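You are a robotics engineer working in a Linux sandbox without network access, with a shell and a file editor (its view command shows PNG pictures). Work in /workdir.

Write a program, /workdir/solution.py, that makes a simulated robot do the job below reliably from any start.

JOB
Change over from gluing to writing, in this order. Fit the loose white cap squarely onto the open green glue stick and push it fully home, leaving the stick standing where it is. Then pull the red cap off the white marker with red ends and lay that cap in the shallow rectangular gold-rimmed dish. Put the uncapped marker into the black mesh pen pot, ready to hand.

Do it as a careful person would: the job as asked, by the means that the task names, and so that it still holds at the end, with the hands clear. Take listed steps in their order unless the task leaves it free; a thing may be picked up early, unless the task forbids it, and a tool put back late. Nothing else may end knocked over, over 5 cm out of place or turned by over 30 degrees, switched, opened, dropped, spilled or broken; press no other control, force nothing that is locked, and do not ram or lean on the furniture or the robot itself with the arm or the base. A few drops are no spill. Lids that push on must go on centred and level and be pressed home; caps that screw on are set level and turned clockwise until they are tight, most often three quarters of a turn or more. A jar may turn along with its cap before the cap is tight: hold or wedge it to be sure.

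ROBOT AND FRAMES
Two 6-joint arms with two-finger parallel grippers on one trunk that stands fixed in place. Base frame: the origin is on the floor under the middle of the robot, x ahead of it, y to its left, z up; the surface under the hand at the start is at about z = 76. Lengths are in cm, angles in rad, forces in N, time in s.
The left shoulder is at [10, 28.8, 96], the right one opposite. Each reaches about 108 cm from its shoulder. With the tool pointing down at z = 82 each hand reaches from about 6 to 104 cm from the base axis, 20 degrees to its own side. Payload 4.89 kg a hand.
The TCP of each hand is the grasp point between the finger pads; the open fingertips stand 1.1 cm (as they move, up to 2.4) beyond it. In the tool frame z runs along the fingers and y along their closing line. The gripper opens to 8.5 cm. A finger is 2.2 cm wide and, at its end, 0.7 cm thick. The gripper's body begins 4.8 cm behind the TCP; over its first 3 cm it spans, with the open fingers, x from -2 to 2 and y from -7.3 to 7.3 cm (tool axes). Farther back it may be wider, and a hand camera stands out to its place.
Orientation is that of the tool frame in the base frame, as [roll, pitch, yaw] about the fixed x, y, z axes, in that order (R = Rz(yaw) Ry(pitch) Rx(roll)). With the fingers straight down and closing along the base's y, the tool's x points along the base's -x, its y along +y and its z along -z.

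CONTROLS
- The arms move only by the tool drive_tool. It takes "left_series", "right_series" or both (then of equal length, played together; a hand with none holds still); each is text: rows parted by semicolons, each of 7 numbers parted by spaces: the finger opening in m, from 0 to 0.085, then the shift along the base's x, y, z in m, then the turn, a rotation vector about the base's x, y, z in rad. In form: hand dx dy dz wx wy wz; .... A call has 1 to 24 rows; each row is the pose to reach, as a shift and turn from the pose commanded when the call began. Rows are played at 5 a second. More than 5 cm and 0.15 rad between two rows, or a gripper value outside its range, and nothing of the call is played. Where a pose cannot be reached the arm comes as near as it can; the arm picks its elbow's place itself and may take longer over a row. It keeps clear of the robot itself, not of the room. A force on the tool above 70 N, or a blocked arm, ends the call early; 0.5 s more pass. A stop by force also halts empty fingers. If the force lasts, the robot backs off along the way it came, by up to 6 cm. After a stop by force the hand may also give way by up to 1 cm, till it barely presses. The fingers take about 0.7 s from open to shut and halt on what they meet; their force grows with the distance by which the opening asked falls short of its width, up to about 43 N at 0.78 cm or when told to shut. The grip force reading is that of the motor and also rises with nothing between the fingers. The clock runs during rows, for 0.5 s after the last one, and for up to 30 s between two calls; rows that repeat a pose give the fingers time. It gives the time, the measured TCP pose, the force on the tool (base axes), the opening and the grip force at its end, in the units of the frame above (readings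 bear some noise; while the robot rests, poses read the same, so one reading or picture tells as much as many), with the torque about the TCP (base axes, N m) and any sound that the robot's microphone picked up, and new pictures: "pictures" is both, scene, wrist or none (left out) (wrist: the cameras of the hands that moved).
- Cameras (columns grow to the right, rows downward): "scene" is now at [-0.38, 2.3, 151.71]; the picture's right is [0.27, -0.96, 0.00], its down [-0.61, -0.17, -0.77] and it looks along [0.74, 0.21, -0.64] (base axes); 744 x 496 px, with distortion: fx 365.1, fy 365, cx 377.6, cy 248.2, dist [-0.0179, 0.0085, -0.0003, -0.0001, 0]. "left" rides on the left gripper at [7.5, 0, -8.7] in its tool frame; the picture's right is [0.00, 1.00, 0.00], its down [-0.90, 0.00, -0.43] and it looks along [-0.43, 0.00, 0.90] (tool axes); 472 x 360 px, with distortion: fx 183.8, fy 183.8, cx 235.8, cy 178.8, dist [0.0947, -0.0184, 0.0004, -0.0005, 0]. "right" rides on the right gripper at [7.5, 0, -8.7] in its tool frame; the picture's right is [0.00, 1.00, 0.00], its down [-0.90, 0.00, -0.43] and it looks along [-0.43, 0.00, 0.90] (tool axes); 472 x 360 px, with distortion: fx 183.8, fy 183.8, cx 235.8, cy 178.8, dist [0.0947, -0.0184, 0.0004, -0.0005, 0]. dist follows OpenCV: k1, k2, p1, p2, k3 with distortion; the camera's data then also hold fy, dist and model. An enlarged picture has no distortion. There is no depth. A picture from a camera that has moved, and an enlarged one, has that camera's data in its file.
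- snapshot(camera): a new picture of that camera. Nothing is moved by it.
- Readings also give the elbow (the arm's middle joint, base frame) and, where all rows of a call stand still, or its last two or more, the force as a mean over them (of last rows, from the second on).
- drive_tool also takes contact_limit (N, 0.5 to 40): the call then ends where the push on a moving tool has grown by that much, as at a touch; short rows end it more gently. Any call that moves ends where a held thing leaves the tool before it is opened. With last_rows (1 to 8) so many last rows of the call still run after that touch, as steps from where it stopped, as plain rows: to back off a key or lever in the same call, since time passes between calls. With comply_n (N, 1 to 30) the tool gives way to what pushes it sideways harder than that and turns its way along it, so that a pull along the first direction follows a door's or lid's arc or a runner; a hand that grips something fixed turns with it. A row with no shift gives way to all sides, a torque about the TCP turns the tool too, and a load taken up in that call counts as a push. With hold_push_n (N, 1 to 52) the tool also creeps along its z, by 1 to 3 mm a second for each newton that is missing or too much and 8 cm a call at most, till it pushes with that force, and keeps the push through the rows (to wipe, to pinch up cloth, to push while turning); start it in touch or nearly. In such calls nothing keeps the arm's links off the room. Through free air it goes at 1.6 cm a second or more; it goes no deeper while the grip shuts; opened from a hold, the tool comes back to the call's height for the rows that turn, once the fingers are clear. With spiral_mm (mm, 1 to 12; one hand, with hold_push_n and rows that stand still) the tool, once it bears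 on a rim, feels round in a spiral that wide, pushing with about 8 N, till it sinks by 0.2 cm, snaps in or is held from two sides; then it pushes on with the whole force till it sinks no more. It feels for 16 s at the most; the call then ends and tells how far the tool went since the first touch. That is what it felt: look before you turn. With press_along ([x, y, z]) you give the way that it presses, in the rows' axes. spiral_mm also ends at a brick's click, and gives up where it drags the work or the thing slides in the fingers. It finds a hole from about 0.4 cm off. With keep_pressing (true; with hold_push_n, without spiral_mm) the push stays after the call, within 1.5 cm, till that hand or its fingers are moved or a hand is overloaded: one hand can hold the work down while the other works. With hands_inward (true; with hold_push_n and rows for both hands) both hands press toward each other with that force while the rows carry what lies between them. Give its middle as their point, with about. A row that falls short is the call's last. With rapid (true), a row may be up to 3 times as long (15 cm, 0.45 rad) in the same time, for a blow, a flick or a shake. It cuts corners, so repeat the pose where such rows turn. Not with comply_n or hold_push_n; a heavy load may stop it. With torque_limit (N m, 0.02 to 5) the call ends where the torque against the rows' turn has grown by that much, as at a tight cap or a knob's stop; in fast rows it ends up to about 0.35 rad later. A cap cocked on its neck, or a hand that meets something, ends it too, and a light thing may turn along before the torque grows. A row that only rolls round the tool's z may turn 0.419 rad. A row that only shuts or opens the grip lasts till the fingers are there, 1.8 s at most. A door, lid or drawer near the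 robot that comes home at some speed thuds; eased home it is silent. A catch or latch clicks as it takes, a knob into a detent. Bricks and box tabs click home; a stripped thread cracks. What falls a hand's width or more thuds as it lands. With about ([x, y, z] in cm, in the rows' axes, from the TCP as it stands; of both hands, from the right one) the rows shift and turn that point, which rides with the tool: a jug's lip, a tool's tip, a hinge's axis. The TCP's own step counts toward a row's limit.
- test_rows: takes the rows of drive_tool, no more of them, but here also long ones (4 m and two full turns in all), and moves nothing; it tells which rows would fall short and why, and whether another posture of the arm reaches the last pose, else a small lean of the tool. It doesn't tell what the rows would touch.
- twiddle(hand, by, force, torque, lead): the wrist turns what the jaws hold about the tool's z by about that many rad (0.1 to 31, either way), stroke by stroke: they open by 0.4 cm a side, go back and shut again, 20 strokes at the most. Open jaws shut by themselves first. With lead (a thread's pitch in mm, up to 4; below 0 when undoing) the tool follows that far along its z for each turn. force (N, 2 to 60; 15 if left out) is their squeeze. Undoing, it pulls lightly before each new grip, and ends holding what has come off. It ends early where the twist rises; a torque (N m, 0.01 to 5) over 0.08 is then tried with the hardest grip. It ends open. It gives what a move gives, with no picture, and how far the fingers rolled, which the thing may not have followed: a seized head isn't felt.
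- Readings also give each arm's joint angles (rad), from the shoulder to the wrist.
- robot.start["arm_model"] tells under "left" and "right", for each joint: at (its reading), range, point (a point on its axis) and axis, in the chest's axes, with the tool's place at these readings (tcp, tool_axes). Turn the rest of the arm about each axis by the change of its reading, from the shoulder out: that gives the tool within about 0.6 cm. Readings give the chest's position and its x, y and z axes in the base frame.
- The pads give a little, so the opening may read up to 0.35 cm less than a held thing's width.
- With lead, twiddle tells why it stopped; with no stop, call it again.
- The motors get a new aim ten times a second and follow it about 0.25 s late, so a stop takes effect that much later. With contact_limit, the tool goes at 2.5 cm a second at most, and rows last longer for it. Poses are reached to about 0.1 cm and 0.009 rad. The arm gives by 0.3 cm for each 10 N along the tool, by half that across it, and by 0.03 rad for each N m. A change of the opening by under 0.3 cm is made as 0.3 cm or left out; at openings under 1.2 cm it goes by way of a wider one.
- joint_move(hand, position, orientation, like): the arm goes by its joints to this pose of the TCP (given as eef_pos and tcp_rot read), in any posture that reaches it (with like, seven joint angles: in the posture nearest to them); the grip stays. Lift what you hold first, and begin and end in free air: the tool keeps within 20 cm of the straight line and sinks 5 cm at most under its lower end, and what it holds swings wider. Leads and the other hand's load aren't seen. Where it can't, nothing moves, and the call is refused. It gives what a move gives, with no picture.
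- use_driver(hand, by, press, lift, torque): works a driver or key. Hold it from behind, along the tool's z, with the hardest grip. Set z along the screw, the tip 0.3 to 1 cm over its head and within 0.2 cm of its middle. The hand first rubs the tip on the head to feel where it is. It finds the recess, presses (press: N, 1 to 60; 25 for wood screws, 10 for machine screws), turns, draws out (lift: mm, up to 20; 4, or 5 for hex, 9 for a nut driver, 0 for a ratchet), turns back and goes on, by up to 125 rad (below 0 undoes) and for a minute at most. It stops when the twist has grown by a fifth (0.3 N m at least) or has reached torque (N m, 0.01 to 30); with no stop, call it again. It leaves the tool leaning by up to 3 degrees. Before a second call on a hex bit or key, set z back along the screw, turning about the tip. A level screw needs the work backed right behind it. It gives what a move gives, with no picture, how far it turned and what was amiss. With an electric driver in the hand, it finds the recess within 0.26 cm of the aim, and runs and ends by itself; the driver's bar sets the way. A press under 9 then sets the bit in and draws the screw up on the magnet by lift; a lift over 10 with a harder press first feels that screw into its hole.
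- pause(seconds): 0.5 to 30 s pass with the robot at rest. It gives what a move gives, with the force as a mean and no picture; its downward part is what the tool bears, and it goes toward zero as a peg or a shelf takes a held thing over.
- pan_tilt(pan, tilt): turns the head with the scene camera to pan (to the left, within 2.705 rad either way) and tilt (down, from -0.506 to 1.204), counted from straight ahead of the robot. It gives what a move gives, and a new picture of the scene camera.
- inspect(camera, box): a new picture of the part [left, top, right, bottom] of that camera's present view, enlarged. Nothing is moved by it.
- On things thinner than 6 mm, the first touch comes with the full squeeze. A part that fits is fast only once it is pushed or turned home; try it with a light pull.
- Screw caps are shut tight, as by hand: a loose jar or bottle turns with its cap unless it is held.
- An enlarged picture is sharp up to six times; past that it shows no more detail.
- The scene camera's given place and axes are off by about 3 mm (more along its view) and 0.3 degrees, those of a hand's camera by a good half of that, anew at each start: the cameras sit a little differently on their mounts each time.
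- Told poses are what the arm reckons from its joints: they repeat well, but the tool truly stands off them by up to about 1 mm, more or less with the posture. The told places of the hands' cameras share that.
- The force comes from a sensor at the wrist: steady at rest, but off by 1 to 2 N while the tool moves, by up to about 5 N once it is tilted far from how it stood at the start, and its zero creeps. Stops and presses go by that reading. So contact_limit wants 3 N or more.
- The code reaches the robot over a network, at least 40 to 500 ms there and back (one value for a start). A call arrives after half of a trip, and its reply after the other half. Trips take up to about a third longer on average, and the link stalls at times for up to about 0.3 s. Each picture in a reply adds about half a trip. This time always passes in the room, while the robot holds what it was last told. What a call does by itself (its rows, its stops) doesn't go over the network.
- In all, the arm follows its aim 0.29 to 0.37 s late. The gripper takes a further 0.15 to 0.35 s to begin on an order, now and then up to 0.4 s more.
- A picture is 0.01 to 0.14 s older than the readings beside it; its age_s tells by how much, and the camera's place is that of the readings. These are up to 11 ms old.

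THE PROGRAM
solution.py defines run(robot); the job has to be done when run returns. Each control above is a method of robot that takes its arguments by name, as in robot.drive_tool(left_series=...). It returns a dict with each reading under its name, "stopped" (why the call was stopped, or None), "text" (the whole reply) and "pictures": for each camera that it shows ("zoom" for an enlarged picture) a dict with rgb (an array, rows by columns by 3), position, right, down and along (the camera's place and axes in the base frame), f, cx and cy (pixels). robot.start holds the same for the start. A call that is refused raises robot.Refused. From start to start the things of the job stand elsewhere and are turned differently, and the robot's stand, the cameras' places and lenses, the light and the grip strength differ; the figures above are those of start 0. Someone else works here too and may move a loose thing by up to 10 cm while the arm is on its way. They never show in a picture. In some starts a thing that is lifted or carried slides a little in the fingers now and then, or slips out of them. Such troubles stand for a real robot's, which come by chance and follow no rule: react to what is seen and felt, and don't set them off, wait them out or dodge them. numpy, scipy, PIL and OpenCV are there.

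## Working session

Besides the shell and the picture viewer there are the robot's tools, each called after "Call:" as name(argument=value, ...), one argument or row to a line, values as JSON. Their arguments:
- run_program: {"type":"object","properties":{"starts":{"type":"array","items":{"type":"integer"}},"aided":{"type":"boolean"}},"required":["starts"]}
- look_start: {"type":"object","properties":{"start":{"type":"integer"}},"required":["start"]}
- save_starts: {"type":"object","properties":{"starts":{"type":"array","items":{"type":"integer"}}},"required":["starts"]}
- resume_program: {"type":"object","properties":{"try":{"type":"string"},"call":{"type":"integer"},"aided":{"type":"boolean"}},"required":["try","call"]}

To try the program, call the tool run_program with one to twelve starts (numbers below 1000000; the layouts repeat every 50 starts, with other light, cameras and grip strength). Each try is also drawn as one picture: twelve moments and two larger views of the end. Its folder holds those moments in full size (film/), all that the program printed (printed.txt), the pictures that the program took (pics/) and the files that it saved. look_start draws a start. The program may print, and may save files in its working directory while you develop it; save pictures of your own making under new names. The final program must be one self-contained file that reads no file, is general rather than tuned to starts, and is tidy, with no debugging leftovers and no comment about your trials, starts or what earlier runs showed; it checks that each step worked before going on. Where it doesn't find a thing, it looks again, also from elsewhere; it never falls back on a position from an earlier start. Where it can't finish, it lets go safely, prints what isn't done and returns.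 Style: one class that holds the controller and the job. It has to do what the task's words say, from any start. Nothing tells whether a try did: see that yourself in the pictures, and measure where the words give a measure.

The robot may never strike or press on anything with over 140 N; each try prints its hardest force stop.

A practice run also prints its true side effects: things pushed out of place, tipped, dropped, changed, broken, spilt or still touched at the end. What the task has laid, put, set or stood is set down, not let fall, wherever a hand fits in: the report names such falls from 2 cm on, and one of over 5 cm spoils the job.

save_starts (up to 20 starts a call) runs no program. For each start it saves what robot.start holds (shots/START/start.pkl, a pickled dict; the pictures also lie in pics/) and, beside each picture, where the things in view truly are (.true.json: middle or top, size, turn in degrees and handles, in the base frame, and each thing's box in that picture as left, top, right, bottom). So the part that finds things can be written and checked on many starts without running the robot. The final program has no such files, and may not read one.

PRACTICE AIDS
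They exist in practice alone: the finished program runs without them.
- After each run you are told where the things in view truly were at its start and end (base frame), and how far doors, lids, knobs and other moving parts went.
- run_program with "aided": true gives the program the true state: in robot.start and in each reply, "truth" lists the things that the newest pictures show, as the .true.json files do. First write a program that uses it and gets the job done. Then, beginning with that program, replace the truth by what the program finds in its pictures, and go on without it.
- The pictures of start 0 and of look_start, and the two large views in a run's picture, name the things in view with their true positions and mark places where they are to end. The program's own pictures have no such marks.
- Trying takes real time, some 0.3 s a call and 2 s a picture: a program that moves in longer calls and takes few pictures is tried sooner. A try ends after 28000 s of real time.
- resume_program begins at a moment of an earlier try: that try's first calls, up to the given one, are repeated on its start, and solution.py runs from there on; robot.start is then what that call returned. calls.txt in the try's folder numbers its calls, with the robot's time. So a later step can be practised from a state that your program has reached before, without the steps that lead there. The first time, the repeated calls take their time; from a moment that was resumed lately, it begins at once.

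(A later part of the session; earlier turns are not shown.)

```bash
cd /workdir; cat > tab.py <<'E'
import json,pickle,glob
import numpy as np
for s in range(40):
    T={}
    vis={}
    for c in ['scene','left','right']:
        for t in json.load(open(f'shots/{s}/pics/000_{c}.true.json'))['things']:
            T[t['name']]=t; vis.setdefault(t['name'],'') ; vis[t['name']]+=c[0]
    d=pickle.load(open(f'shots/{s}/start.pkl','rb'))
    print(s,'L',d['left_eef_pos'],'R',d['right_eef_pos'],d['head pan, tilt'],d['pictures']['scene']['position'],d['chest position'])
    for n in sorted(T):
        t=T[n]; print('    ',n.ljust(18),t['centre'],t['size'],t['yaw'],t['tilt'],t['foot_top_z'],vis[n],{k:v for k,v in t.items() if k not in('name','centre','size','yaw','tilt','foot_top_z','box')} or '')
E
python3 tab.py
```

```text
0 L [54.81, 42.6, 115.72] R [47.4, -3.0, 116.91] [0.274, 0.689] [ -0.38   2.3  151.71] [0.02, 0.02, 95.98]
     glue stick         [52.3, 33.2, 80.1] [2.5, 2.5, 8.3] -137.0 0 [76.0, 84.3] slr 
     glue stick cap     [62.0, 27.0, 77.3] [2.7, 2.6, 2.7] -90.0 0 [76.0, 78.7] slr 
     gold-rimmed dish   [115.8, 0.7, 77.1] [15.8, 11.2, 1.8] -90.0 0 [76.2, 78.0] slr 
     pen pot            [73.7, -23.0, 80.9] [8.0, 8.0, 9.8] 25.0 0 [76.0, 85.8] slr 
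     red marker         [60.1, 9.1, 76.8] [1.4, 1.4, 12.2] 0.0 89 [75.8, 77.7] slr 
1 L [47.74, 29.49, 113.74] R [54.81, -11.83, 108.51] [-0.044, 0.651] [ 6.0000e-02 -3.7000e-01  1.5203e+02] [0.0, -0.0, 96.0]
     glue stick         [58.6, 26.3, 80.1] [2.5, 2.5, 8.3] -136.0 0 [76.0, 84.3] slr 
     glue stick cap     [72.0, 27.0, 77.3] [2.7, 2.6, 2.7] -90.0 0 [76.0, 78.7] slr 
     gold-rimmed dish   [125.8, 0.7, 77.1] [15.8, 11.2, 1.8] -90.0 0 [76.2, 78.0] slr 
     pen pot            [71.3, -43.6, 80.9] [8.0, 8.0, 9.8] 38.0 0 [76.0, 85.8] slr 
     red marker         [70.1, 9.1, 76.8] [1.4, 1.4, 12.2] 0.0 89 [75.8, 77.7] slr 
     red marker cap     [70.2, 14.4, 76.8] [1.7, 1.9, 3.7] 0.0 89 [75.6, 77.9] slr 
2 L [56.21, 38.02, 110.01] R [54.26, -14.09, 116.68] [-0.122, 0.679] [-9.000e-02 -1.050e+00  1.518e+02] [-0.0, -0.0, 96.01]
     glue stick         [60.5, 27.7, 80.1] [2.5, 2.5, 8.3] 177.0 0 [76.0, 84.3] slr 
     glue stick cap     [67.0, 32.0, 77.3] [2.7, 2.6, 2.7] -90.0 0 [76.0, 78.7] slr 
     gold-rimmed dish   [120.8, 5.7, 77.1] [15.8, 11.2, 1.8] -90.0 0 [76.2, 78.0] slr 
     pen pot            [72.3, -37.8, 80.9] [8.0, 8.0, 9.8] 153.0 0 [76.0, 85.8] slr 
     red marker         [65.1, 14.1, 76.8] [1.4, 1.4, 12.2] 0.0 89 [75.8, 77.7] slr 
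     red marker cap     [65.2, 19.4, 76.8] [1.7, 1.9, 3.7] 0.0 89 [75.6, 77.9] slr 
3 L [50.49, 48.23, 115.87] R [47.22, -4.51, 116.7] [0.278, 0.956] [ -1.64   1.98 149.58] [0.01, 0.0, 95.99]
     glue stick         [56.9, 37.8, 80.1] [2.5, 2.5, 8.3] -134.0 0 [76.0, 84.3] slr 
     gold-rimmed dish   [115.8, 0.7, 77.1] [15.8, 11.2, 1.8] -90.0 0 [76.2, 78.0] slr 
     pen pot            [53.9, -17.9, 80.9] [8.0, 8.0, 9.8] 68.0 0 [76.0, 85.8] slr 
     red marker         [60.1, 9.1, 76.8] [1.4, 1.4, 12.2] 0.0 89 [75.8, 77.7] slr 
4 L [46.0, 31.98, 115.8] R [55.14, -10.12, 108.46] [0.099, 0.815] [ -0.65   0.79 150.67] [0.0, -0.01, 96.0]
     glue stick         [64.0, 25.2, 80.1] [2.5, 2.5, 8.3] 47.0 0 [76.0, 84.3] slr 
     glue stick cap     [67.0, 32.0, 77.3] [2.7, 2.6, 2.7] -90.0 0 [76.0, 78.7] slr 
     gold-rimmed dish   [120.8, 5.7, 77.1] [15.8, 11.2, 1.8] -90.0 0 [76.2, 78.0] slr 
     pen pot            [71.5, -35.4, 80.9] [8.0, 8.0, 9.8] 127.0 0 [76.0, 85.8] slr 
     red marker         [65.1, 14.1, 76.8] [1.4, 1.4, 12.2] 0.0 89 [75.8, 77.7] slr 
     red marker cap     [65.2, 19.4, 76.8] [1.7, 1.9, 3.7] 0.0 89 [75.6, 77.9] slr 
5 L [48.99, 51.79, 107.4] R [47.4, -2.18, 114.79] [-0.07, 1.049] [ -1.96  -0.46 148.95] [-0.01, -0.0, 95.98]
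     glue stick         [45.3, 34.3, 80.1] [2.5, 2.5, 8.3] -155.0 0 [76.0, 84.3] slr 
     glue stick cap     [62.0, 32.0, 77.3] [2.7, 2.6, 2.7] -90.0 0 [76.0, 78.7] slr 
     gold-rimmed dish   [118.9, 4.0, 77.1] [15.8, 11.2, 1.8] 91.0 0 [76.2, 78.0] slr 
     pen pot            [56.5, -22.0, 80.9] [8.0, 8.0, 9.8] -151.0 0 [76.0, 85.8] slr 
     red marker         [60.1, 14.1, 76.8] [1.4, 1.4, 12.2] 0.0 89 [75.8, 77.7] slr 
6 L [60.08, 23.7, 109.0] R [57.05, -29.64, 110.31] [-0.152, 0.969] [ -1.53  -1.08 149.5 ] [-0.01, 0.01, 95.98]
     glue stick         [74.8, -9.4, 80.1] [2.5, 2.5, 8.3] -61.0 0 [76.0, 84.3] slr 
     glue stick cap     [72.0, 22.0, 77.3] [2.7, 2.6, 2.7] -90.0 0 [76.0, 78.7] slr 
     gold-rimmed dish   [125.8, -4.3, 77.1] [15.8, 11.2, 1.8] -90.0 0 [76.2, 78.0] slr 
     pen pot            [60.3, -16.4, 80.9] [8.0, 8.0, 9.8] -142.0 0 [76.0, 85.8] slr 
     red marker         [70.1, 4.1, 76.8] [1.4, 1.4, 12.2] 0.0 89 [75.8, 77.7] slr 
     red marker cap     [70.2, 9.4, 76.8] [1.7, 1.9, 3.7] 0.0 89 [75.6, 77.9] slr 
7 L [55.45, 39.57, 114.62] R [55.11, -10.26, 111.95] [-0.063, 0.6] [  0.22  -0.55 152.49] [0.0, 0.01, 96.01]
     glue stick         [71.2, 23.8, 80.1] [2.5, 2.5, 8.3] -31.0 0 [76.0, 84.3] slr 
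     glue stick cap     [67.0, 32.0, 77.3] [2.7, 2.6, 2.7] -90.0 0 [76.0, 78.7] slr 
     gold-rimmed dish   [120.8, 5.7, 77.1] [15.8, 11.2, 1.8] -90.0 0 [76.2, 78.0] slr 
     pen pot            [87.8, -14.5, 80.9] [8.0, 8.0, 9.8] 107.0 0 [76.0, 85.8] slr 
     red marker         [65.1, 14.1, 76.8] [1.4, 1.4, 12.2] 0.0 89 [75.8, 77.7] slr 
     red marker cap     [65.2, 19.4, 76.8] [1.7, 1.9, 3.7] 0.0 89 [75.6, 77.9] slr 
8 L [46.73, 31.02, 113.61] R [53.96, -15.09, 108.88] [0.18, 0.925] [ -1.31   1.33 149.82] [0.01, -0.01, 96.0]
     glue stick         [61.7, 17.7, 80.1] [2.5, 2.5, 8.3] 31.0 0 [76.0, 84.3] slr 
     glue stick cap     [67.0, 22.0, 77.3] [2.7, 2.6, 2.7] -90.0 0 [76.0, 78.7] slr 
     gold-rimmed dish   [125.5, -5.4, 77.1] [15.8, 11.2, 1.8] -90.0 0 [76.2, 78.0] slr 
     pen pot            [76.7, -25.5, 80.9] [8.0, 8.0, 9.8] 156.0 0 [76.0, 85.8] slr 
     red marker         [65.1, 4.1, 76.8] [1.4, 1.4, 12.2] 0.0 89 [75.8, 77.7] slr 
     red marker cap     [65.2, 9.4, 76.8] [1.7, 1.9, 3.7] 0.0 89 [75.6, 77.9] slr 
9 L [60.35, 47.86, 111.49] R [55.32, -8.85, 108.77] [0.068, 0.867] [ -0.88   0.53 150.26] [0.01, 0.0, 95.98]
     glue stick         [71.9, 29.7, 80.1] [2.5, 2.5, 8.3] 17.0 0 [76.0, 84.3] slr 
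     glue stick cap     [67.0, 32.0, 77.3] [2.7, 2.6, 2.7] -90.0 0 [76.0, 78.7] slr 
     gold-rimmed dish   [120.8, 5.7, 77.1] [15.8, 11.2, 1.8] -90.0 0 [76.2, 78.0] slr 
     pen pot            [71.1, -42.7, 80.9] [8.0, 8.0, 9.8] 115.0 0 [76.0, 85.8] slr 
     red marker         [65.1, 14.1, 76.8] [1.4, 1.4, 12.2] 0.0 89 [75.8, 77.7] slr 
     red marker cap     [65.2, 19.4, 76.8] [1.7, 1.9, 3.7] 0.0 89 [75.6, 77.9] slr 
10 L [50.77, 23.77, 111.53] R [53.94, -15.17, 115.02] [-0.054, 0.775] [ -0.43  -0.45 151.  ] [-0.02, 0.0, 96.0]
     glue stick         [60.8, 14.4, 80.1] [2.5, 2.5, 8.3] -145.0 0 [76.0, 84.3] slr 
     glue stick cap     [72.0, 27.0, 77.3] [2.7, 2.6, 2.7] -90.0 0 [76.0, 78.7] slr 
     gold-rimmed dish   [125.8, 0.7, 77.1] [15.8, 11.2, 1.8] -90.0 0 [76.2, 78.0] slr 
     pen pot            [84.3, -32.5, 80.9] [8.0, 8.0, 9.8] 147.0 0 [76.0, 85.8] slr 
     red marker         [70.1, 9.1, 76.8] [1.4, 1.4, 12.2] 0.0 89 [75.8, 77.7] slr 
     red marker cap     [70.2, 14.4, 76.8] [1.7, 1.9, 3.7] 0.0 89 [75.6, 77.9] slr 
11 L [61.08, 32.4, 110.85] R [53.79, -15.7, 112.95] [0.166, 0.942] [ -1.4    1.21 149.69] [0.01, -0.01, 95.98]
     glue stick         [74.7, 22.6, 80.1] [2.5, 2.5, 8.3] 98.0 0 [76.0, 84.3] slr 
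     glue stick cap     [72.0, 27.0, 77.3] [2.7, 2.6, 2.7] -90.0 0 [76.0, 78.7] slr 
     gold-rimmed dish   [130.4, -4.9, 77.1] [15.8, 11.2, 1.8] -88.0 0 [76.2, 78.0] slr 
     pen pot            [82.4, -26.3, 80.9] [8.0, 8.0, 9.8] 125.0 0 [76.0, 85.8] slr 
     red marker         [70.1, 9.1, 76.8] [1.4, 1.4, 12.2] 0.0 89 [75.8, 77.7] slr 
     red marker cap     [70.2, 14.4, 76.8] [1.7, 1.9, 3.7] 0.0 89 [75.6, 77.9] slr 
12 L [47.28, 30.1, 112.14] R [52.75, -18.87, 114.64] [0.122, 0.86] [ -0.89   0.95 150.31] [0.01, 0.01, 96.0]
     glue stick         [70.7, 29.7, 80.1] [2.5, 2.5, 8.3] -164.0 0 [76.0, 84.3] slr 
     glue stick cap     [72.0, 22.0, 77.3] [2.7, 2.6, 2.7] -90.0 0 [76.0, 78.7] slr 
     gold-rimmed dish   [125.8, -4.3, 77.1] [15.8, 11.2, 1.8] -90.0 0 [76.2, 78.0] slr 
     pen pot            [76.3, -32.1, 80.9] [8.0, 8.0, 9.8] 16.0 0 [76.0, 85.8] slr 
     red marker         [70.1, 4.1, 76.8] [1.4, 1.4, 12.2] 0.0 89 [75.8, 77.7] slr 
13 L [55.4, 39.52, 109.16] R [53.82, -15.7, 113.74] [0.049, 0.925] [ -1.2    0.36 149.81] [-0.02, -0.02, 96.01]
     glue stick         [70.1, 33.1, 80.1] [2.5, 2.5, 8.3] -44.0 0 [76.0, 84.3] slr 
     glue stick cap     [72.0, 22.0, 77.3] [2.7, 2.6, 2.7] -90.0 0 [76.0, 78.7] slr 
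     gold-rimmed dish   [125.8, -4.3, 77.1] [15.8, 11.2, 1.8] -90.0 0 [76.2, 78.0] slr 
     pen pot            [72.2, -34.6, 80.9] [8.0, 8.0, 9.8] 90.0 0 [76.0, 85.8] slr 
     red marker         [70.1, 4.1, 76.8] [1.4, 1.4, 12.2] 0.0 89 [75.8, 77.7] slr 
14 L [65.84, 39.49, 110.35] R [58.42, -18.75, 108.29] [-0.08, 0.709] [ -0.17  -0.67 151.55] [0.0, -0.0, 95.99]
     glue stick         [59.5, 7.9, 80.1] [2.5, 2.5, 8.3] 2.0 0 [76.0, 84.3] slr 
     glue stick cap     [72.0, 32.0, 77.3] [2.7, 2.6, 2.7] -90.0 0 [76.0, 78.7] slr 
     gold-rimmed dish   [125.8, 5.7, 77.1] [15.8, 11.2, 1.8] -90.0 0 [76.2, 78.0] slr 
     pen pot            [76.7, -13.2, 80.9] [8.0, 8.0, 9.8] -31.0 0 [76.0, 85.8] slr 
     red marker         [70.1, 14.1, 76.8] [1.4, 1.4, 12.2] 0.0 89 [75.8, 77.7] slr 
     red marker cap     [70.2, 19.4, 76.8] [1.7, 1.9, 3.7] 0.0 89 [75.6, 77.9] slr 
15 L [56.7, 26.49, 116.12] R [56.27, -20.41, 115.56] [-0.026, 0.6] [  0.24  -0.24 152.48] [-0.0, 0.01, 96.0]
     glue stick         [71.4, 5.7, 80.1] [2.5, 2.5, 8.3] 46.0 0 [76.0, 84.3] slr 
     glue stick cap     [67.0, 27.0, 77.3] [2.7, 2.6, 2.7] -90.0 0 [76.0, 78.7] slr 
     gold-rimmed dish   [120.8, 0.7, 77.1] [15.8, 11.2, 1.8] -90.0 0 [76.2, 78.0] slr 
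     pen pot            [77.9, -41.5, 80.9] [8.0, 8.0, 9.8] 117.0 0 [76.0, 85.8] slr 
     red marker         [65.1, 9.1, 76.8] [1.4, 1.4, 12.2] 0.0 89 [75.8, 77.7] slr 
     red marker cap     [65.2, 14.4, 76.8] [1.7, 1.9, 3.7] 0.0 89 [75.6, 77.9] slr 
16 L [48.9, 35.54, 115.34] R [55.16, -10.27, 111.54] [-0.136, 0.929] [ -1.28  -1.   149.79] [0.0, 0.0, 96.01]
     glue stick         [57.2, 32.4, 80.1] [2.5, 2.5, 8.3] 74.0 0 [76.0, 84.3] slr 
     glue stick cap     [67.0, 27.0, 77.3] [2.7, 2.6, 2.7] -90.0 0 [76.0, 78.7] slr 
     gold-rimmed dish   [120.8, 0.7, 77.1] [15.8, 11.2, 1.8] -90.0 0 [76.2, 78.0] slr 
     pen pot            [66.1, -30.7, 80.9] [8.0, 8.0, 9.8] 173.0 0 [76.0, 85.8] slr 
     red marker         [65.1, 9.1, 76.8] [1.4, 1.4, 12.2] 0.0 89 [75.8, 77.7] slr 
     red marker cap     [65.2, 14.4, 76.8] [1.7, 1.9, 3.7] 0.0 89 [75.6, 77.9] slr 
17 L [53.62, 31.5, 112.4] R [59.46, -16.4, 107.21] [0.353, 0.887] [ -1.44   2.63 150.11] [0.0, -0.01, 96.01]
     glue stick         [63.6, 3.0, 80.1] [2.5, 2.5, 8.3] -95.0 0 [76.0, 84.3] slr 
     glue stick cap     [72.0, 27.0, 77.3] [2.7, 2.6, 2.7] -90.0 0 [76.0, 78.7] slr 
     gold-rimmed dish   [125.8, 0.7, 77.1] [15.8, 11.2, 1.8] -90.0 0 [76.2, 78.0] slr 
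     pen pot            [67.8, -5.5, 80.9] [8.0, 8.0, 9.8] -70.0 0 [76.0, 85.8] slr 
     red marker         [70.1, 9.1, 76.8] [1.4, 1.4, 12.2] 0.0 89 [75.8, 77.7] slr 
     red marker cap     [70.2, 14.4, 76.8] [1.7, 1.9, 3.7] 0.0 89 [75.6, 77.9] slr 
18 L [55.87, 43.3, 110.18] R [46.31, -10.23, 117.88] [-0.229, 0.682] [ -0.26  -1.94 151.77] [0.01, 0.01, 96.01]
     glue stick         [57.2, 18.2, 80.1] [2.5, 2.5, 8.3] -94.0 0 [76.0, 84.3] slr 
     glue stick cap     [67.0, 27.0, 77.3] [2.7, 2.6, 2.7] -90.0 0 [76.0, 78.7] slr 
     gold-rimmed dish   [120.8, 0.7, 77.1] [15.8, 11.2, 1.8] -90.0 0 [76.2, 78.0] slr 
     pen pot            [58.5, -10.7, 80.9] [8.0, 8.0, 9.8] -35.0 0 [76.0, 85.8] slr 
     red marker         [65.1, 9.1, 76.8] [1.4, 1.4, 12.2] 0.0 89 [75.8, 77.7] slr 
19 L [51.63, 21.87, 108.49] R [62.36, -25.43, 108.06] [-0.056, 0.787] [ -0.48  -0.46 150.89] [-0.01, 0.01, 96.01]
     glue stick         [59.9, 12.8, 80.1] [2.5, 2.5, 8.3] -42.0 0 [76.0, 84.3] slr 
     glue stick cap     [72.0, 27.0, 77.3] [2.7, 2.6, 2.7] -90.0 0 [76.0, 78.7] slr 
     gold-rimmed dish   [125.8, 0.7, 77.1] [15.8, 11.2, 1.8] -90.0 0 [76.2, 78.0] slr 
     pen pot            [75.6, -39.8, 80.9] [8.0, 8.0, 9.8] 80.0 0 [76.0, 85.8] slr 
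     red marker         [70.1, 9.1, 76.8] [1.4, 1.4, 12.2] 0.0 89 [75.8, 77.7] slr 
     red marker cap     [70.2, 14.4, 76.8] [1.7, 1.9, 3.7] 0.0 89 [75.6, 77.9] slr 
20 L [53.6, 16.43, 114.18] R [62.02, -36.17, 107.97] [-0.309, 0.639] [ -0.3   -2.65 152.14] [-0.02, -0.01, 95.99]
     glue stick         [62.1, -8.4, 80.1] [2.5, 2.5, 8.3] -111.0 0 [76.0, 84.3] slr 
     glue stick cap     [72.0, 22.0, 77.3] [2.7, 2.6, 2.7] -90.0 0 [76.0, 78.7] slr 
     gold-rimmed dish   [125.8, -4.3, 77.1] [15.8, 11.2, 1.8] -90.0 0 [76.2, 78.0] slr 
     pen pot            [80.8, -41.0, 80.9] [8.0, 8.0, 9.8] -153.0 0 [76.0, 85.8] slr 
     red marker         [70.1, 4.1, 76.8] [1.4, 1.4, 12.2] 0.0 89 [75.8, 77.7] slr 
     red marker cap     [70.2, 9.4, 76.8] [1.7, 1.9, 3.7] 0.0 89 [75.6, 77.9] slr 
21 L [58.16, 37.58, 109.18] R [52.77, -18.92, 109.35] [0.061, 0.979] [ -1.52   0.43 149.43] [0.01, 0.0, 96.01]
     glue stick         [55.3, 12.6, 80.1] [2.5, 2.5, 8.3] 14.0 0 [76.0, 84.3] slr 
     glue stick cap     [72.0, 32.0, 77.3] [2.7, 2.6, 2.7] -90.0 0 [76.0, 78.7] slr 
     gold-rimmed dish   [125.8, 5.7, 77.1] [15.8, 11.2, 1.8] -90.0 0 [76.2, 78.0] slr 
     pen pot            [73.7, -43.1, 80.9] [8.0, 8.0, 9.8] 113.0 0 [76.0, 85.8] slr 
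     red marker         [70.1, 14.1, 76.8] [1.4, 1.4, 12.2] 0.0 89 [75.8, 77.7] slr 
     red marker cap     [70.2, 19.4, 76.8] [1.7, 1.9, 3.7] 0.0 89 [75.6, 77.9] slr 
22 L [60.23, 44.07, 108.76] R [54.25, -14.27, 115.04] [-0.066, 0.895] [ -1.04  -0.5  150.05] [0.01, -0.01, 96.01]
     glue stick         [61.6, 29.6, 80.1] [2.5, 2.5, 8.3] -38.0 0 [76.0, 84.3] slr 
     glue stick cap     [72.0, 27.0, 77.3] [2.7, 2.6, 2.7] -90.0 0 [76.0, 78.7] slr 
     gold-rimmed dish   [125.8, 0.7, 77.1] [15.8, 11.2, 1.8] -90.0 0 [76.2, 78.0] slr 
     pen pot            [64.3, -12.7, 80.9] [8.0, 8.0, 9.8] 67.0 0 [76.0, 85.8] slr 
     red marker         [70.1, 9.1, 76.8] [1.4, 1.4, 12.2] 0.0 89 [75.8, 77.7] slr 
     red marker cap     [70.2, 14.4, 76.8] [1.7, 1.9, 3.7] 0.0 89 [75.6, 77.9] slr 
23 L [62.24, 46.69, 111.79] R [47.08, -6.16, 111.48] [-0.007, 0.922] [-1.1700e+00 -6.0000e-02  1.4984e+02] [-0.02, -0.01, 96.0]
     glue stick         [63.2, 32.6, 80.1] [2.5, 2.5, 8.3] -152.0 0 [76.0, 84.3] slr 
     glue stick cap     [67.0, 22.0, 77.3] [2.7, 2.6, 2.7] -90.0 0 [76.0, 78.7] slr 
     gold-rimmed dish   [120.8, -4.3, 77.1] [15.8, 11.2, 1.8] -90.0 0 [76.2, 78.0] slr 
     pen pot            [54.5, -28.8, 80.9] [8.0, 8.0, 9.8] -146.0 0 [76.0, 85.8] slr 
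     red marker         [65.1, 4.1, 76.8] [1.4, 1.4, 12.2] 0.0 89 [75.8, 77.7] slr 
     red marker cap     [65.2, 9.4, 76.8] [1.7, 1.9, 3.7] 0.0 89 [75.6, 77.9] slr 
24 L [50.41, 33.68, 116.47] R [54.0, -14.94, 110.87] [0.099, 0.929] [ -1.24   0.73 149.8 ] [0.0, -0.0, 96.0]
     glue stick         [44.4, 13.5, 80.1] [2.5, 2.5, 8.3] 60.0 0 [76.0, 84.3] slr 
     glue stick cap     [62.0, 27.0, 77.3] [2.7, 2.6, 2.7] -90.0 0 [76.0, 78.7] slr 
     gold-rimmed dish   [115.8, 0.7, 77.1] [15.8, 11.2, 1.8] -90.0 0 [76.2, 78.0] slr 
     pen pot            [50.7, -35.1, 80.9] [8.0, 8.0, 9.8] 179.0 0 [76.0, 85.8] slr 
     red marker         [60.1, 9.1, 76.8] [1.4, 1.4, 12.2] 0.0 89 [75.8, 77.7] slr 
25 L [61.09, 28.89, 115.99] R [53.01, -18.16, 114.81] [0.073, 0.997] [ -1.63   0.52 149.3 ] [0.0, 0.01, 96.01]
     glue stick         [60.5, 22.6, 80.1] [2.5, 2.5, 8.3] 52.0 0 [76.0, 84.3] slr 
     glue stick cap     [67.0, 22.0, 77.3] [2.7, 2.6, 2.7] -90.0 0 [76.0, 78.7] slr 
     gold-rimmed dish   [120.8, -4.3, 77.1] [15.8, 11.2, 1.8] -90.0 0 [76.2, 78.0] slr 
     pen pot            [75.6, -41.5, 80.9] [8.0, 8.0, 9.8] 114.0 0 [76.0, 85.8] slr 
     red marker         [65.1, 4.1, 76.8] [1.4, 1.4, 12.2] 0.0 89 [75.8, 77.7] slr 
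     red marker cap     [65.2, 9.4, 76.8] [1.7, 1.9, 3.7] 0.0 89 [75.6, 77.9] slr 
26 L [51.34, 22.64, 115.47] R [53.97, -15.35, 110.77] [-0.18, 0.766] [ -0.52  -1.47 151.05] [0.0, -0.01, 96.01]
     glue stick         [66.0, 9.7, 80.1] [2.5, 2.5, 8.3] -79.0 0 [76.0, 84.3] slr 
     glue stick cap     [72.0, 27.0, 77.3] [2.7, 2.6, 2.7] -90.0 0 [76.0, 78.7] slr 
     gold-rimmed dish   [130.2, 1.9, 77.1] [15.8, 11.2, 1.8] 91.0 0 [76.2, 78.0] slr 
     pen pot            [58.8, -25.2, 80.9] [8.0, 8.0, 9.8] 169.0 0 [76.0, 85.8] slr 
     red marker         [70.1, 9.1, 76.8] [1.4, 1.4, 12.2] 0.0 89 [75.8, 77.7] slr 
     red marker cap     [70.2, 14.4, 76.8] [1.7, 1.9, 3.7] 0.0 89 [75.6, 77.9] slr 
27 L [50.64, 24.0, 108.93] R [54.13, -14.47, 110.45] [-0.243, 0.84] [ -0.96  -1.88 150.47] [-0.0, -0.01, 95.99]
     glue stick         [67.5, 21.5, 80.1] [2.5, 2.5, 8.3] -3.0 0 [76.0, 84.3] slr 
     glue stick cap     [67.0, 27.0, 77.3] [2.7, 2.6, 2.7] -90.0 0 [76.0, 78.7] slr 
     gold-rimmed dish   [120.8, 0.7, 77.1] [15.8, 11.2, 1.8] -90.0 0 [76.2, 78.0] slr 
     pen pot            [68.4, -32.1, 80.9] [8.0, 8.0, 9.8] -81.0 0 [76.0, 85.8] slr 
     red marker         [65.1, 9.1, 76.8] [1.4, 1.4, 12.2] 0.0 89 [75.8, 77.7] slr 
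     red marker cap     [65.2, 14.4, 76.8] [1.7, 1.9, 3.7] 0.0 89 [75.6, 77.9] slr 
28 L [61.39, 21.44, 107.51] R [51.52, -21.95, 116.82] [0.079, 0.813] [ -0.62   0.64 150.68] [0.0, 0.01, 96.01]
     glue stick         [62.5, 2.4, 80.1] [2.5, 2.5, 8.3] -23.0 0 [76.0, 84.3] slr 
     glue stick cap     [72.0, 22.0, 77.3] [2.7, 2.6, 2.7] -90.0 0 [76.0, 78.7] slr 
     gold-rimmed dish   [125.8, -4.3, 77.1] [15.8, 11.2, 1.8] -90.0 0 [76.2, 78.0] slr 
     pen pot            [77.9, -33.4, 80.9] [8.0, 8.0, 9.8] -20.0 0 [76.0, 85.8] slr 
     red marker         [70.1, 4.1, 76.8] [1.4, 1.4, 12.2] 0.0 89 [75.8, 77.7] slr 
     red marker cap     [70.2, 9.4, 76.8] [1.7, 1.9, 3.7] 0.0 89 [75.6, 77.9] slr 
29 L [52.05, 20.85, 113.59] R [53.67, -16.24, 113.87] [0.014, 0.684] [-5.0000e-02  1.2000e-01  1.5175e+02] [-0.0, -0.0, 96.01]
     glue stick         [60.7, -2.7, 80.1] [2.5, 2.5, 8.3] 78.0 0 [76.0, 84.3] slr 
     glue stick cap     [67.0, 27.0, 77.3] [2.7, 2.6, 2.7] -90.0 0 [76.0, 78.7] slr 
     gold-rimmed dish   [120.8, 0.7, 77.1] [15.8, 11.2, 1.8] -90.0 0 [76.2, 78.0] slr 
     pen pot            [72.4, -26.1, 80.9] [8.0, 8.0, 9.8] 169.0 0 [76.0, 85.8] slr 
     red marker         [65.1, 9.1, 76.8] [1.4, 1.4, 12.2] 0.0 89 [75.8, 77.7] slr 
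     red marker cap     [65.2, 14.4, 76.8] [1.7, 1.9, 3.7] 0.0 89 [75.6, 77.9] slr 
30 L [59.42, 28.84, 109.96] R [45.93, -11.87, 117.95] [-0.22, 0.873] [ -1.09  -1.68 150.21] [-0.01, -0.0, 96.01]
     glue stick         [76.0, 4.8, 80.1] [2.5, 2.5, 8.3] -67.0 0 [76.0, 84.3] slr 
     glue stick cap     [72.0, 27.0, 77.3] [2.7, 2.6, 2.7] -90.0 0 [76.0, 78.7] slr 
     gold-rimmed dish   [125.8, 0.7, 77.1] [15.8, 11.2, 1.8] -90.0 0 [76.2, 78.0] slr 
     pen pot            [82.6, -21.2, 80.9] [8.0, 8.0, 9.8] 20.0 0 [76.0, 85.8] slr 
     red marker         [70.1, 9.1, 76.8] [1.4, 1.4, 12.2] 0.0 89 [75.8, 77.7] slr 
     red marker cap     [70.2, 14.4, 76.8] [1.7, 1.9, 3.7] 0.0 89 [75.6, 77.9] slr 
31 L [59.51, 53.87, 111.44] R [47.06, -5.82, 113.3] [0.113, 0.922] [ -1.22   0.85 149.84] [-0.0, 0.0, 96.01]
     glue stick         [70.2, 38.4, 80.1] [2.5, 2.5, 8.3] -96.0 0 [76.0, 84.3] slr 
     glue stick cap     [67.0, 32.0, 77.3] [2.7, 2.6, 2.7] -90.0 0 [76.0, 78.7] slr 
     gold-rimmed dish   [120.8, 5.7, 77.1] [15.8, 11.2, 1.8] -90.0 0 [76.2, 78.0] slr 
     pen pot            [63.6, -26.1, 80.9] [8.0, 8.0, 9.8] -26.0 0 [76.0, 85.8] slr 
     red marker         [65.1, 14.1, 76.8] [1.4, 1.4, 12.2] 0.0 89 [75.8, 77.7] slr 
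32 L [54.66, 26.68, 117.47] R [51.86, -21.2, 115.98] [0.143, 0.637] [4.0000e-02 1.2400e+00 1.5216e+02] [0.0, -0.01, 96.0]
     glue stick         [65.2, -0.4, 80.1] [2.5, 2.5, 8.3] -60.0 0 [76.0, 84.3] slr 
     glue stick cap     [67.0, 32.0, 77.3] [2.7, 2.6, 2.7] -90.0 0 [76.0, 78.7] slr 
     gold-rimmed dish   [120.8, 5.7, 77.1] [15.8, 11.2, 1.8] -90.0 0 [76.2, 78.0] slr 
     pen pot            [69.2, -12.9, 80.9] [8.0, 8.0, 9.8] 118.0 0 [76.0, 85.8] slr 
     red marker         [65.1, 14.1, 76.8] [1.4, 1.4, 12.2] 0.0 89 [75.8, 77.7] slr 
     red marker cap     [65.2, 19.4, 76.8] [1.7, 1.9, 3.7] 0.0 89 [75.6, 77.9] slr 
33 L [51.24, 22.74, 113.67] R [64.52, -26.83, 110.26] [-0.12, 0.665] [-4.0000e-02 -1.0400e+00  1.5191e+02] [-0.0, 0.0, 96.0]
     glue stick         [61.0, 5.9, 80.1] [2.5, 2.5, 8.3] -73.0 0 [76.0, 84.3] slr 
     glue stick cap     [72.0, 22.0, 77.3] [2.7, 2.6, 2.7] -90.0 0 [76.0, 78.7] slr 
     gold-rimmed dish   [125.8, -4.3, 77.1] [15.8, 11.2, 1.8] -90.0 0 [76.2, 78.0] slr 
     pen pot            [69.3, -32.1, 80.9] [8.0, 8.0, 9.8] -5.0 0 [76.0, 85.8] slr 
     red marker         [70.1, 4.1, 76.8] [1.4, 1.4, 12.2] 0.0 89 [75.8, 77.7] slr 
     red marker cap     [70.2, 9.4, 76.8] [1.7, 1.9, 3.7] 0.0 89 [75.6, 77.9] slr 
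34 L [59.29, 28.43, 108.07] R [50.84, -23.63, 107.1] [-0.087, 0.838] [ -0.75  -0.68 150.48] [-0.0, 0.01, 95.99]
     glue stick         [56.0, 2.7, 80.1] [2.5, 2.5, 8.3] 127.0 0 [76.0, 84.3] slr 
     glue stick cap     [72.0, 27.0, 77.3] [2.7, 2.6, 2.7] -90.0 0 [76.0, 78.7] slr 
     gold-rimmed dish   [125.8, 0.7, 77.1] [15.8, 11.2, 1.8] -90.0 0 [76.2, 78.0] slr 
     pen pot            [56.8, -30.8, 80.9] [8.0, 8.0, 9.8] -103.0 0 [76.0, 85.8] slr 
     red marker         [70.1, 9.1, 76.8] [1.4, 1.4, 12.2] 0.0 89 [75.8, 77.7] slr 
     red marker cap     [70.2, 14.4, 76.8] [1.7, 1.9, 3.7] 0.0 89 [75.6, 77.9] slr 
35 L [49.14, 34.77, 116.13] R [46.97, -6.41, 116.13] [0.307, 1.073] [ -2.42   1.96 148.78] [0.01, -0.01, 96.02]
     glue stick         [44.2, 32.2, 80.1] [2.5, 2.5, 8.3] 179.0 0 [76.0, 84.3] slr 
     glue stick cap     [62.0, 27.0, 77.3] [2.7, 2.6, 2.7] -90.0 0 [76.0, 78.7] slr 
     gold-rimmed dish   [115.8, 0.7, 77.1] [15.8, 11.2, 1.8] -90.0 0 [76.2, 78.0] slr 
     pen pot            [59.8, -19.1, 80.9] [8.0, 8.0, 9.8] -39.0 0 [76.0, 85.8] slr 
     red marker         [60.1, 9.1, 76.8] [1.4, 1.4, 12.2] 0.0 89 [75.8, 77.7] slr 
36 L [58.39, 25.74, 111.71] R [54.6, -12.64, 111.41] [0.257, 0.869] [ -1.13   1.97 150.25] [0.0, -0.02, 96.0]
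     glue stick         [69.5, 13.3, 80.1] [2.5, 2.5, 8.3] -102.0 0 [76.0, 84.3] slr 
     glue stick cap     [67.0, 27.0, 77.3] [2.7, 2.6, 2.7] -90.0 0 [76.0, 78.7] slr 
     gold-rimmed dish   [120.8, 0.7, 77.1] [15.8, 11.2, 1.8] -90.0 0 [76.2, 78.0] slr 
     pen pot            [79.5, -23.1, 80.9] [8.0, 8.0, 9.8] -168.0 0 [76.0, 85.8] slr 
     red marker         [65.1, 9.1, 76.8] [1.4, 1.4, 12.2] 0.0 89 [75.8, 77.7] slr 
     red marker cap     [65.2, 14.4, 76.8] [1.7, 1.9, 3.7] 0.0 89 [75.6, 77.9] slr 
37 L [51.54, 30.72, 108.61] R [63.37, -21.87, 109.73] [0.094, 0.646] [6.0000e-02 8.3000e-01 1.5208e+02] [-0.0, -0.01, 95.99]
     glue stick         [65.3, 20.5, 80.1] [2.5, 2.5, 8.3] -14.0 0 [76.0, 84.3] slr 
     glue stick cap     [72.0, 22.0, 77.3] [2.7, 2.6, 2.7] -90.0 0 [76.0, 78.7] slr 
     gold button        [92.8, -13.9, 76.8] [1.9, 1.9, 0.3] -56.0 0 [76.6, 77.0] slr 
     gold-rimmed dish   [125.8, -4.3, 77.1] [15.8, 11.2, 1.8] -90.0 0 [76.2, 78.0] slr 
     pen pot            [66.7, -14.4, 80.9] [8.0, 8.0, 9.8] 134.0 0 [76.0, 85.8] slr 
     red marker         [70.1, 4.1, 76.8] [1.4, 1.4, 12.2] 0.0 89 [75.8, 77.7] slr 
     red marker cap     [70.2, 9.4, 76.8] [1.7, 1.9, 3.7] 0.0 89 [75.6, 77.9] slr 
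38 L [52.68, 19.16, 113.88] R [52.21, -20.4, 111.98] [-0.021, 0.738] [ -0.26  -0.17 151.3 ] [-0.0, 0.02, 96.0]
     glue stick         [59.8, 6.1, 80.1] [2.5, 2.5, 8.3] -142.0 0 [76.0, 84.3] slr 
     glue stick cap     [67.0, 22.0, 77.3] [2.7, 2.6, 2.7] -90.0 0 [76.0, 78.7] slr 
     gold-rimmed dish   [120.8, -4.3, 77.1] [15.8, 11.2, 1.8] -90.0 0 [76.2, 78.0] slr 
     pen pot            [78.3, -48.6, 80.9] [8.0, 8.0, 9.8] -13.0 0 [76.0, 85.8] slr 
     red marker         [65.1, 4.1, 76.8] [1.4, 1.4, 12.2] 0.0 89 [75.8, 77.7] slr 
     red marker cap     [65.2, 9.4, 76.8] [1.7, 1.9, 3.7] 0.0 89 [75.6, 77.9] slr 
39 L [48.29, 28.51, 116.76] R [52.66, -19.36, 114.86] [-0.049, 0.581] [  0.29  -0.43 152.66] [0.0, -0.01, 96.0]
     glue stick         [76.2, 1.5, 80.1] [2.5, 2.5, 8.3] -111.0 0 [76.0, 84.3] slr 
     gold-rimmed dish   [125.8, 0.7, 77.1] [15.8, 11.2, 1.8] -90.0 0 [76.2, 78.0] slr 
     pen pot            [64.7, -12.8, 80.9] [8.0, 8.0, 9.8] 29.0 0 [76.0, 85.8] slr 
     red marker         [70.1, 9.1, 76.8] [1.4, 1.4, 12.2] 0.0 89 [75.8, 77.7] slr 
```

```bash
cd /workdir; mkdir -p v; python3 -c "
import cv2,numpy as np
for g in range(0,40,6):
    ims=[cv2.imread(f'shots/{s}/pics/000_scene.png') for s in range(g,min(g+6,40))]
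    while len(ims)<6: ims.append(ims[0]*0)
    cv2.imwrite(f'v/sc{g}.png',np.vstack([np.hstack(ims[i:i+2]) for i in (0,2,4)]))
"
```

```text
(no output)
```

View /workdir/v/sc0.png

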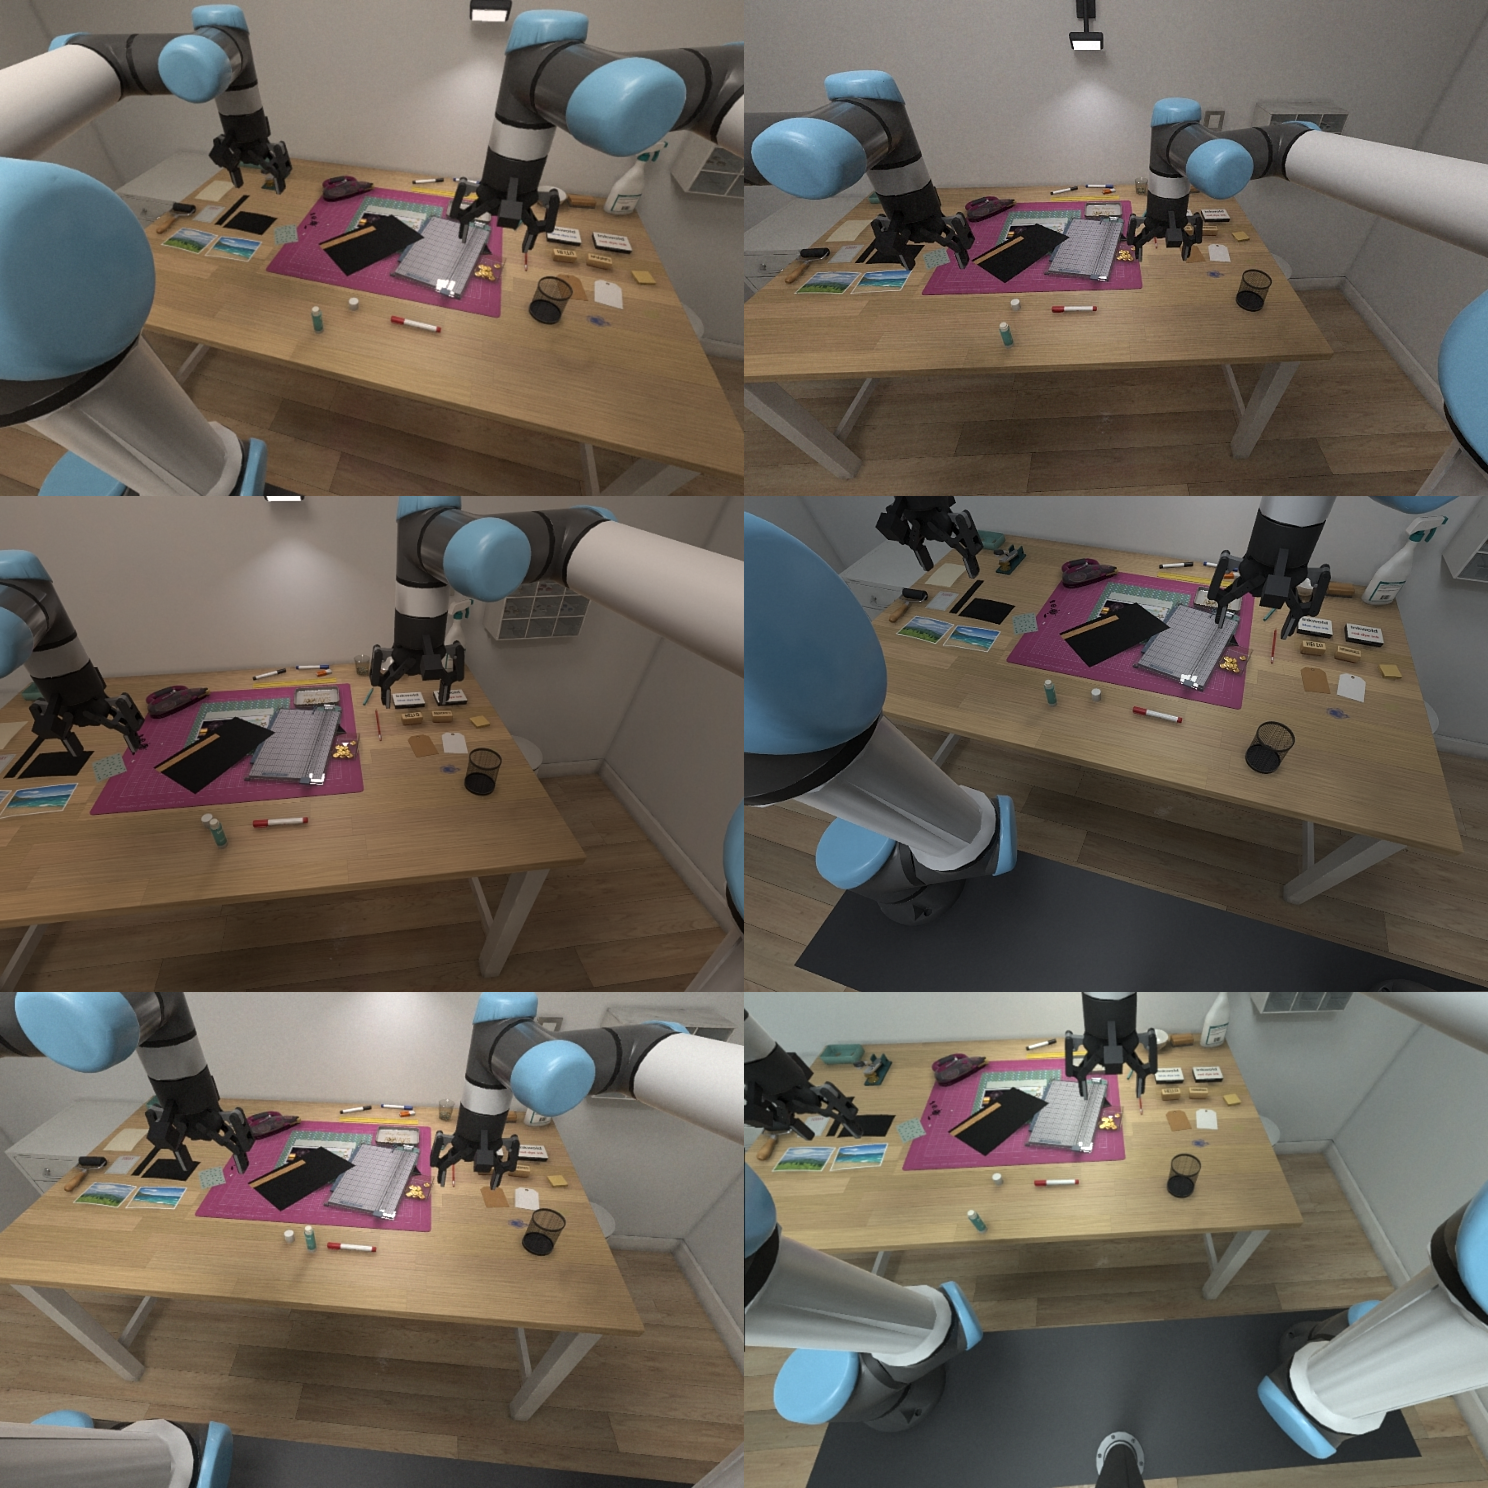

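```bash
cd /workdir; cat > solution.py <<'E'
import numpy as np
from scipy.spatial.transform import Rotation as Rot
def run(robot):
    s=robot.start
    for hand in ['left']:
        p=np.array(s[hand+'_eef_pos'])
        for tgt in [(100,10,82),(105,10,82),(108,10,82),(111,8,82),(115.8,0.7,82)]:
            for pitch in [45,60,70,80]:
                az=np.arctan2(tgt[1]-42,tgt[0]-6)
                R=Rot.from_euler('z',az)*Rot.from_euler('y',-np.radians(pitch))
                d=(np.array(tgt)-p)/100
                row=' '.join('%.4f'%v for v in [0.085,*d,*R.as_rotvec()])
                try:
                    r=robot.test_rows(left_series=row)
                    print(tgt,pitch,r['text'])
                except robot.Refused as e: print(tgt,pitch,'refused',e)
    rows=';'.join('0.085 %.3f %.3f 0 0 0 0'%(-0.005*i,-0.03*i) for i in range(1,13))
    r=robot.drive_tool(right_series=rows,pictures='scene')
    print(r['text'])
    print(r.keys())
    for b in [(400,160,540,250),(300,180,520,320),(290,285,450,350),(490,200,680,340),(140,150,330,280)]:
        r=robot.inspect(camera='scene',box=list(b))
        print(r['text'],{k:(v.shape if k=='rgb' else v) for k,v in r['pictures']['zoom'].items()})
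E
```

```text
(no output)
```

Call:
run_program(
  starts=[0],
  aided=true,
)

```text
start 0: the program ran to its end; ended at 10 s after 26 calls; force stops 0; side effects: none; picture: runs/003_start0/film.png
truly, at the start (base frame, cm): glue stick middle [52.3, 33.2, 80.1], turned -137.0 degrees; red marker middle [60.1, 9.1, 76.8], turned 0.0 degrees; gold-rimmed dish middle [115.8, 0.7, 77.1], turned -90.0 degrees; pen pot middle [73.7, -23.0, 80.9], turned 25.0 degrees; glue stick cap middle [62.0, 27.0, 77.3], turned -90.0 degrees
truly, at the end (base frame, cm): glue stick middle [52.3, 33.2, 80.1], turned -137.0 degrees; red marker middle [60.1, 9.1, 76.8], turned 0.0 degrees; gold-rimmed dish middle [115.8, 0.7, 77.1], turned -90.0 degrees; pen pot middle [73.7, -23.0, 80.9], turned 25.0 degrees; glue stick cap middle [62.0, 27.0, 77.3], turned -90.0 degrees
: [3.98, 40.68, 138.41]
right_eef_pos: [41.35, -39.0, 116.91]
right_tcp_rot: [3.14, 0.002, 3.14]
right_wrist_force: [-0.3, -0.2, 0.1]
right_ft_torque: [0.04, -0.03, 0.0]
right_width: 8.53
right_grasp_force: 0.0
right_joint angles: [-0.304, -0.384, 0.0, 1.81, 1.426, 1.569, -0.302]
right_elbow: [-9.01, -36.6, 135.38]
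right joints allow a turn about the tool's z of: [3.316, -2.618]
chest position: [0.01, 0.03, 95.98]
chest axes: [[1.0, -0.0001, 0.0001], [0.0001, 1.0, -0.0001], [-0.0001, 0.0001, 1.0]]
head pan, tilt: [0.274, 0.689]
dict_keys(['stopped', 'text', 'time_s', 'left_eef_pos', 'left_tcp_rot', 'left_wrist_force', 'left_ft_torque', 'left_width', 'left_grasp_force', 'left_joint angles', 'left_elbow', 'right_eef_pos', 'right_tcp_rot', 'right_wrist_force', 'right_ft_torque', 'right_width', 'right_grasp_force', 'right_joint angles', 'right_elbow', "right joints allow a turn about the tool's z of", 'chest position', 'chest axes', 'head pan, tilt', 'truth', 'pictures'])
5.29 times; it has an f, cx and cy of its own {'position': array([ -0.38,   2.31, 151.71]), 'right': array([ 0.27  , -0.9629,  0.    ]), 'down': array([-0.6119, -0.1716, -0.7721]), 'along': array([ 0.7434,  0.2085, -0.6355]), 'f': 1931.5, 'cx': -118.7, 'cy': 479.3, 'age_s': 0.038, 'rgb': (500, 744, 3)}
3.37 times; it has an f, cx and cy of its own {'position': array([ -0.38,   2.3 , 151.71]), 'right': array([ 0.27  , -0.9629,  0.    ]), 'down': array([-0.6119, -0.1716, -0.7721]), 'along': array([ 0.7434,  0.2085, -0.6355]), 'f': 1231.6, 'cx': 262.0, 'cy': 243.9, 'age_s': 0.052, 'rgb': (500, 744, 3)}
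4.64 times; it has an f, cx and cy of its own {'position': array([ -0.38,   2.3 , 151.71]), 'right': array([ 0.27  , -0.9629,  0.    ]), 'down': array([-0.6119, -0.1716, -0.7721]), 'along': array([ 0.7434,  0.2085, -0.6355]), 'f': 1694.3, 'cx': 407.3, 'cy': -72.3, 'age_s': 0.035, 'rgb': (500, 744, 3)}
3.54 times; it has an f, cx and cy of its own {'position': array([ -0.38,   2.3 , 151.71]), 'right': array([ 0.27  , -0.9629,  0.    ]), 'down': array([-0.6119, -0.1716, -0.7721]), 'along': array([ 0.7434,  0.2085, -0.6355]), 'f': 1292.7, 'cx': -367.7, 'cy': 171.9, 'age_s': 0.042, 'rgb': (500, 744, 3)}
3.82 times; it has an f, cx and cy of its own {'position': array([ -0.38,   2.3 , 151.71]), 'right': array([ 0.27  , -0.9629,  0.    ]), 'down': array([-0.6119, -0.1716, -0.7721]), 'along': array([ 0.7434,  0.2085, -0.6355]), 'f': 1396.5, 'cx': 920.4, 'cy': 377.8, 'age_s': 0.022, 'rgb': (500, 744, 3)}
```

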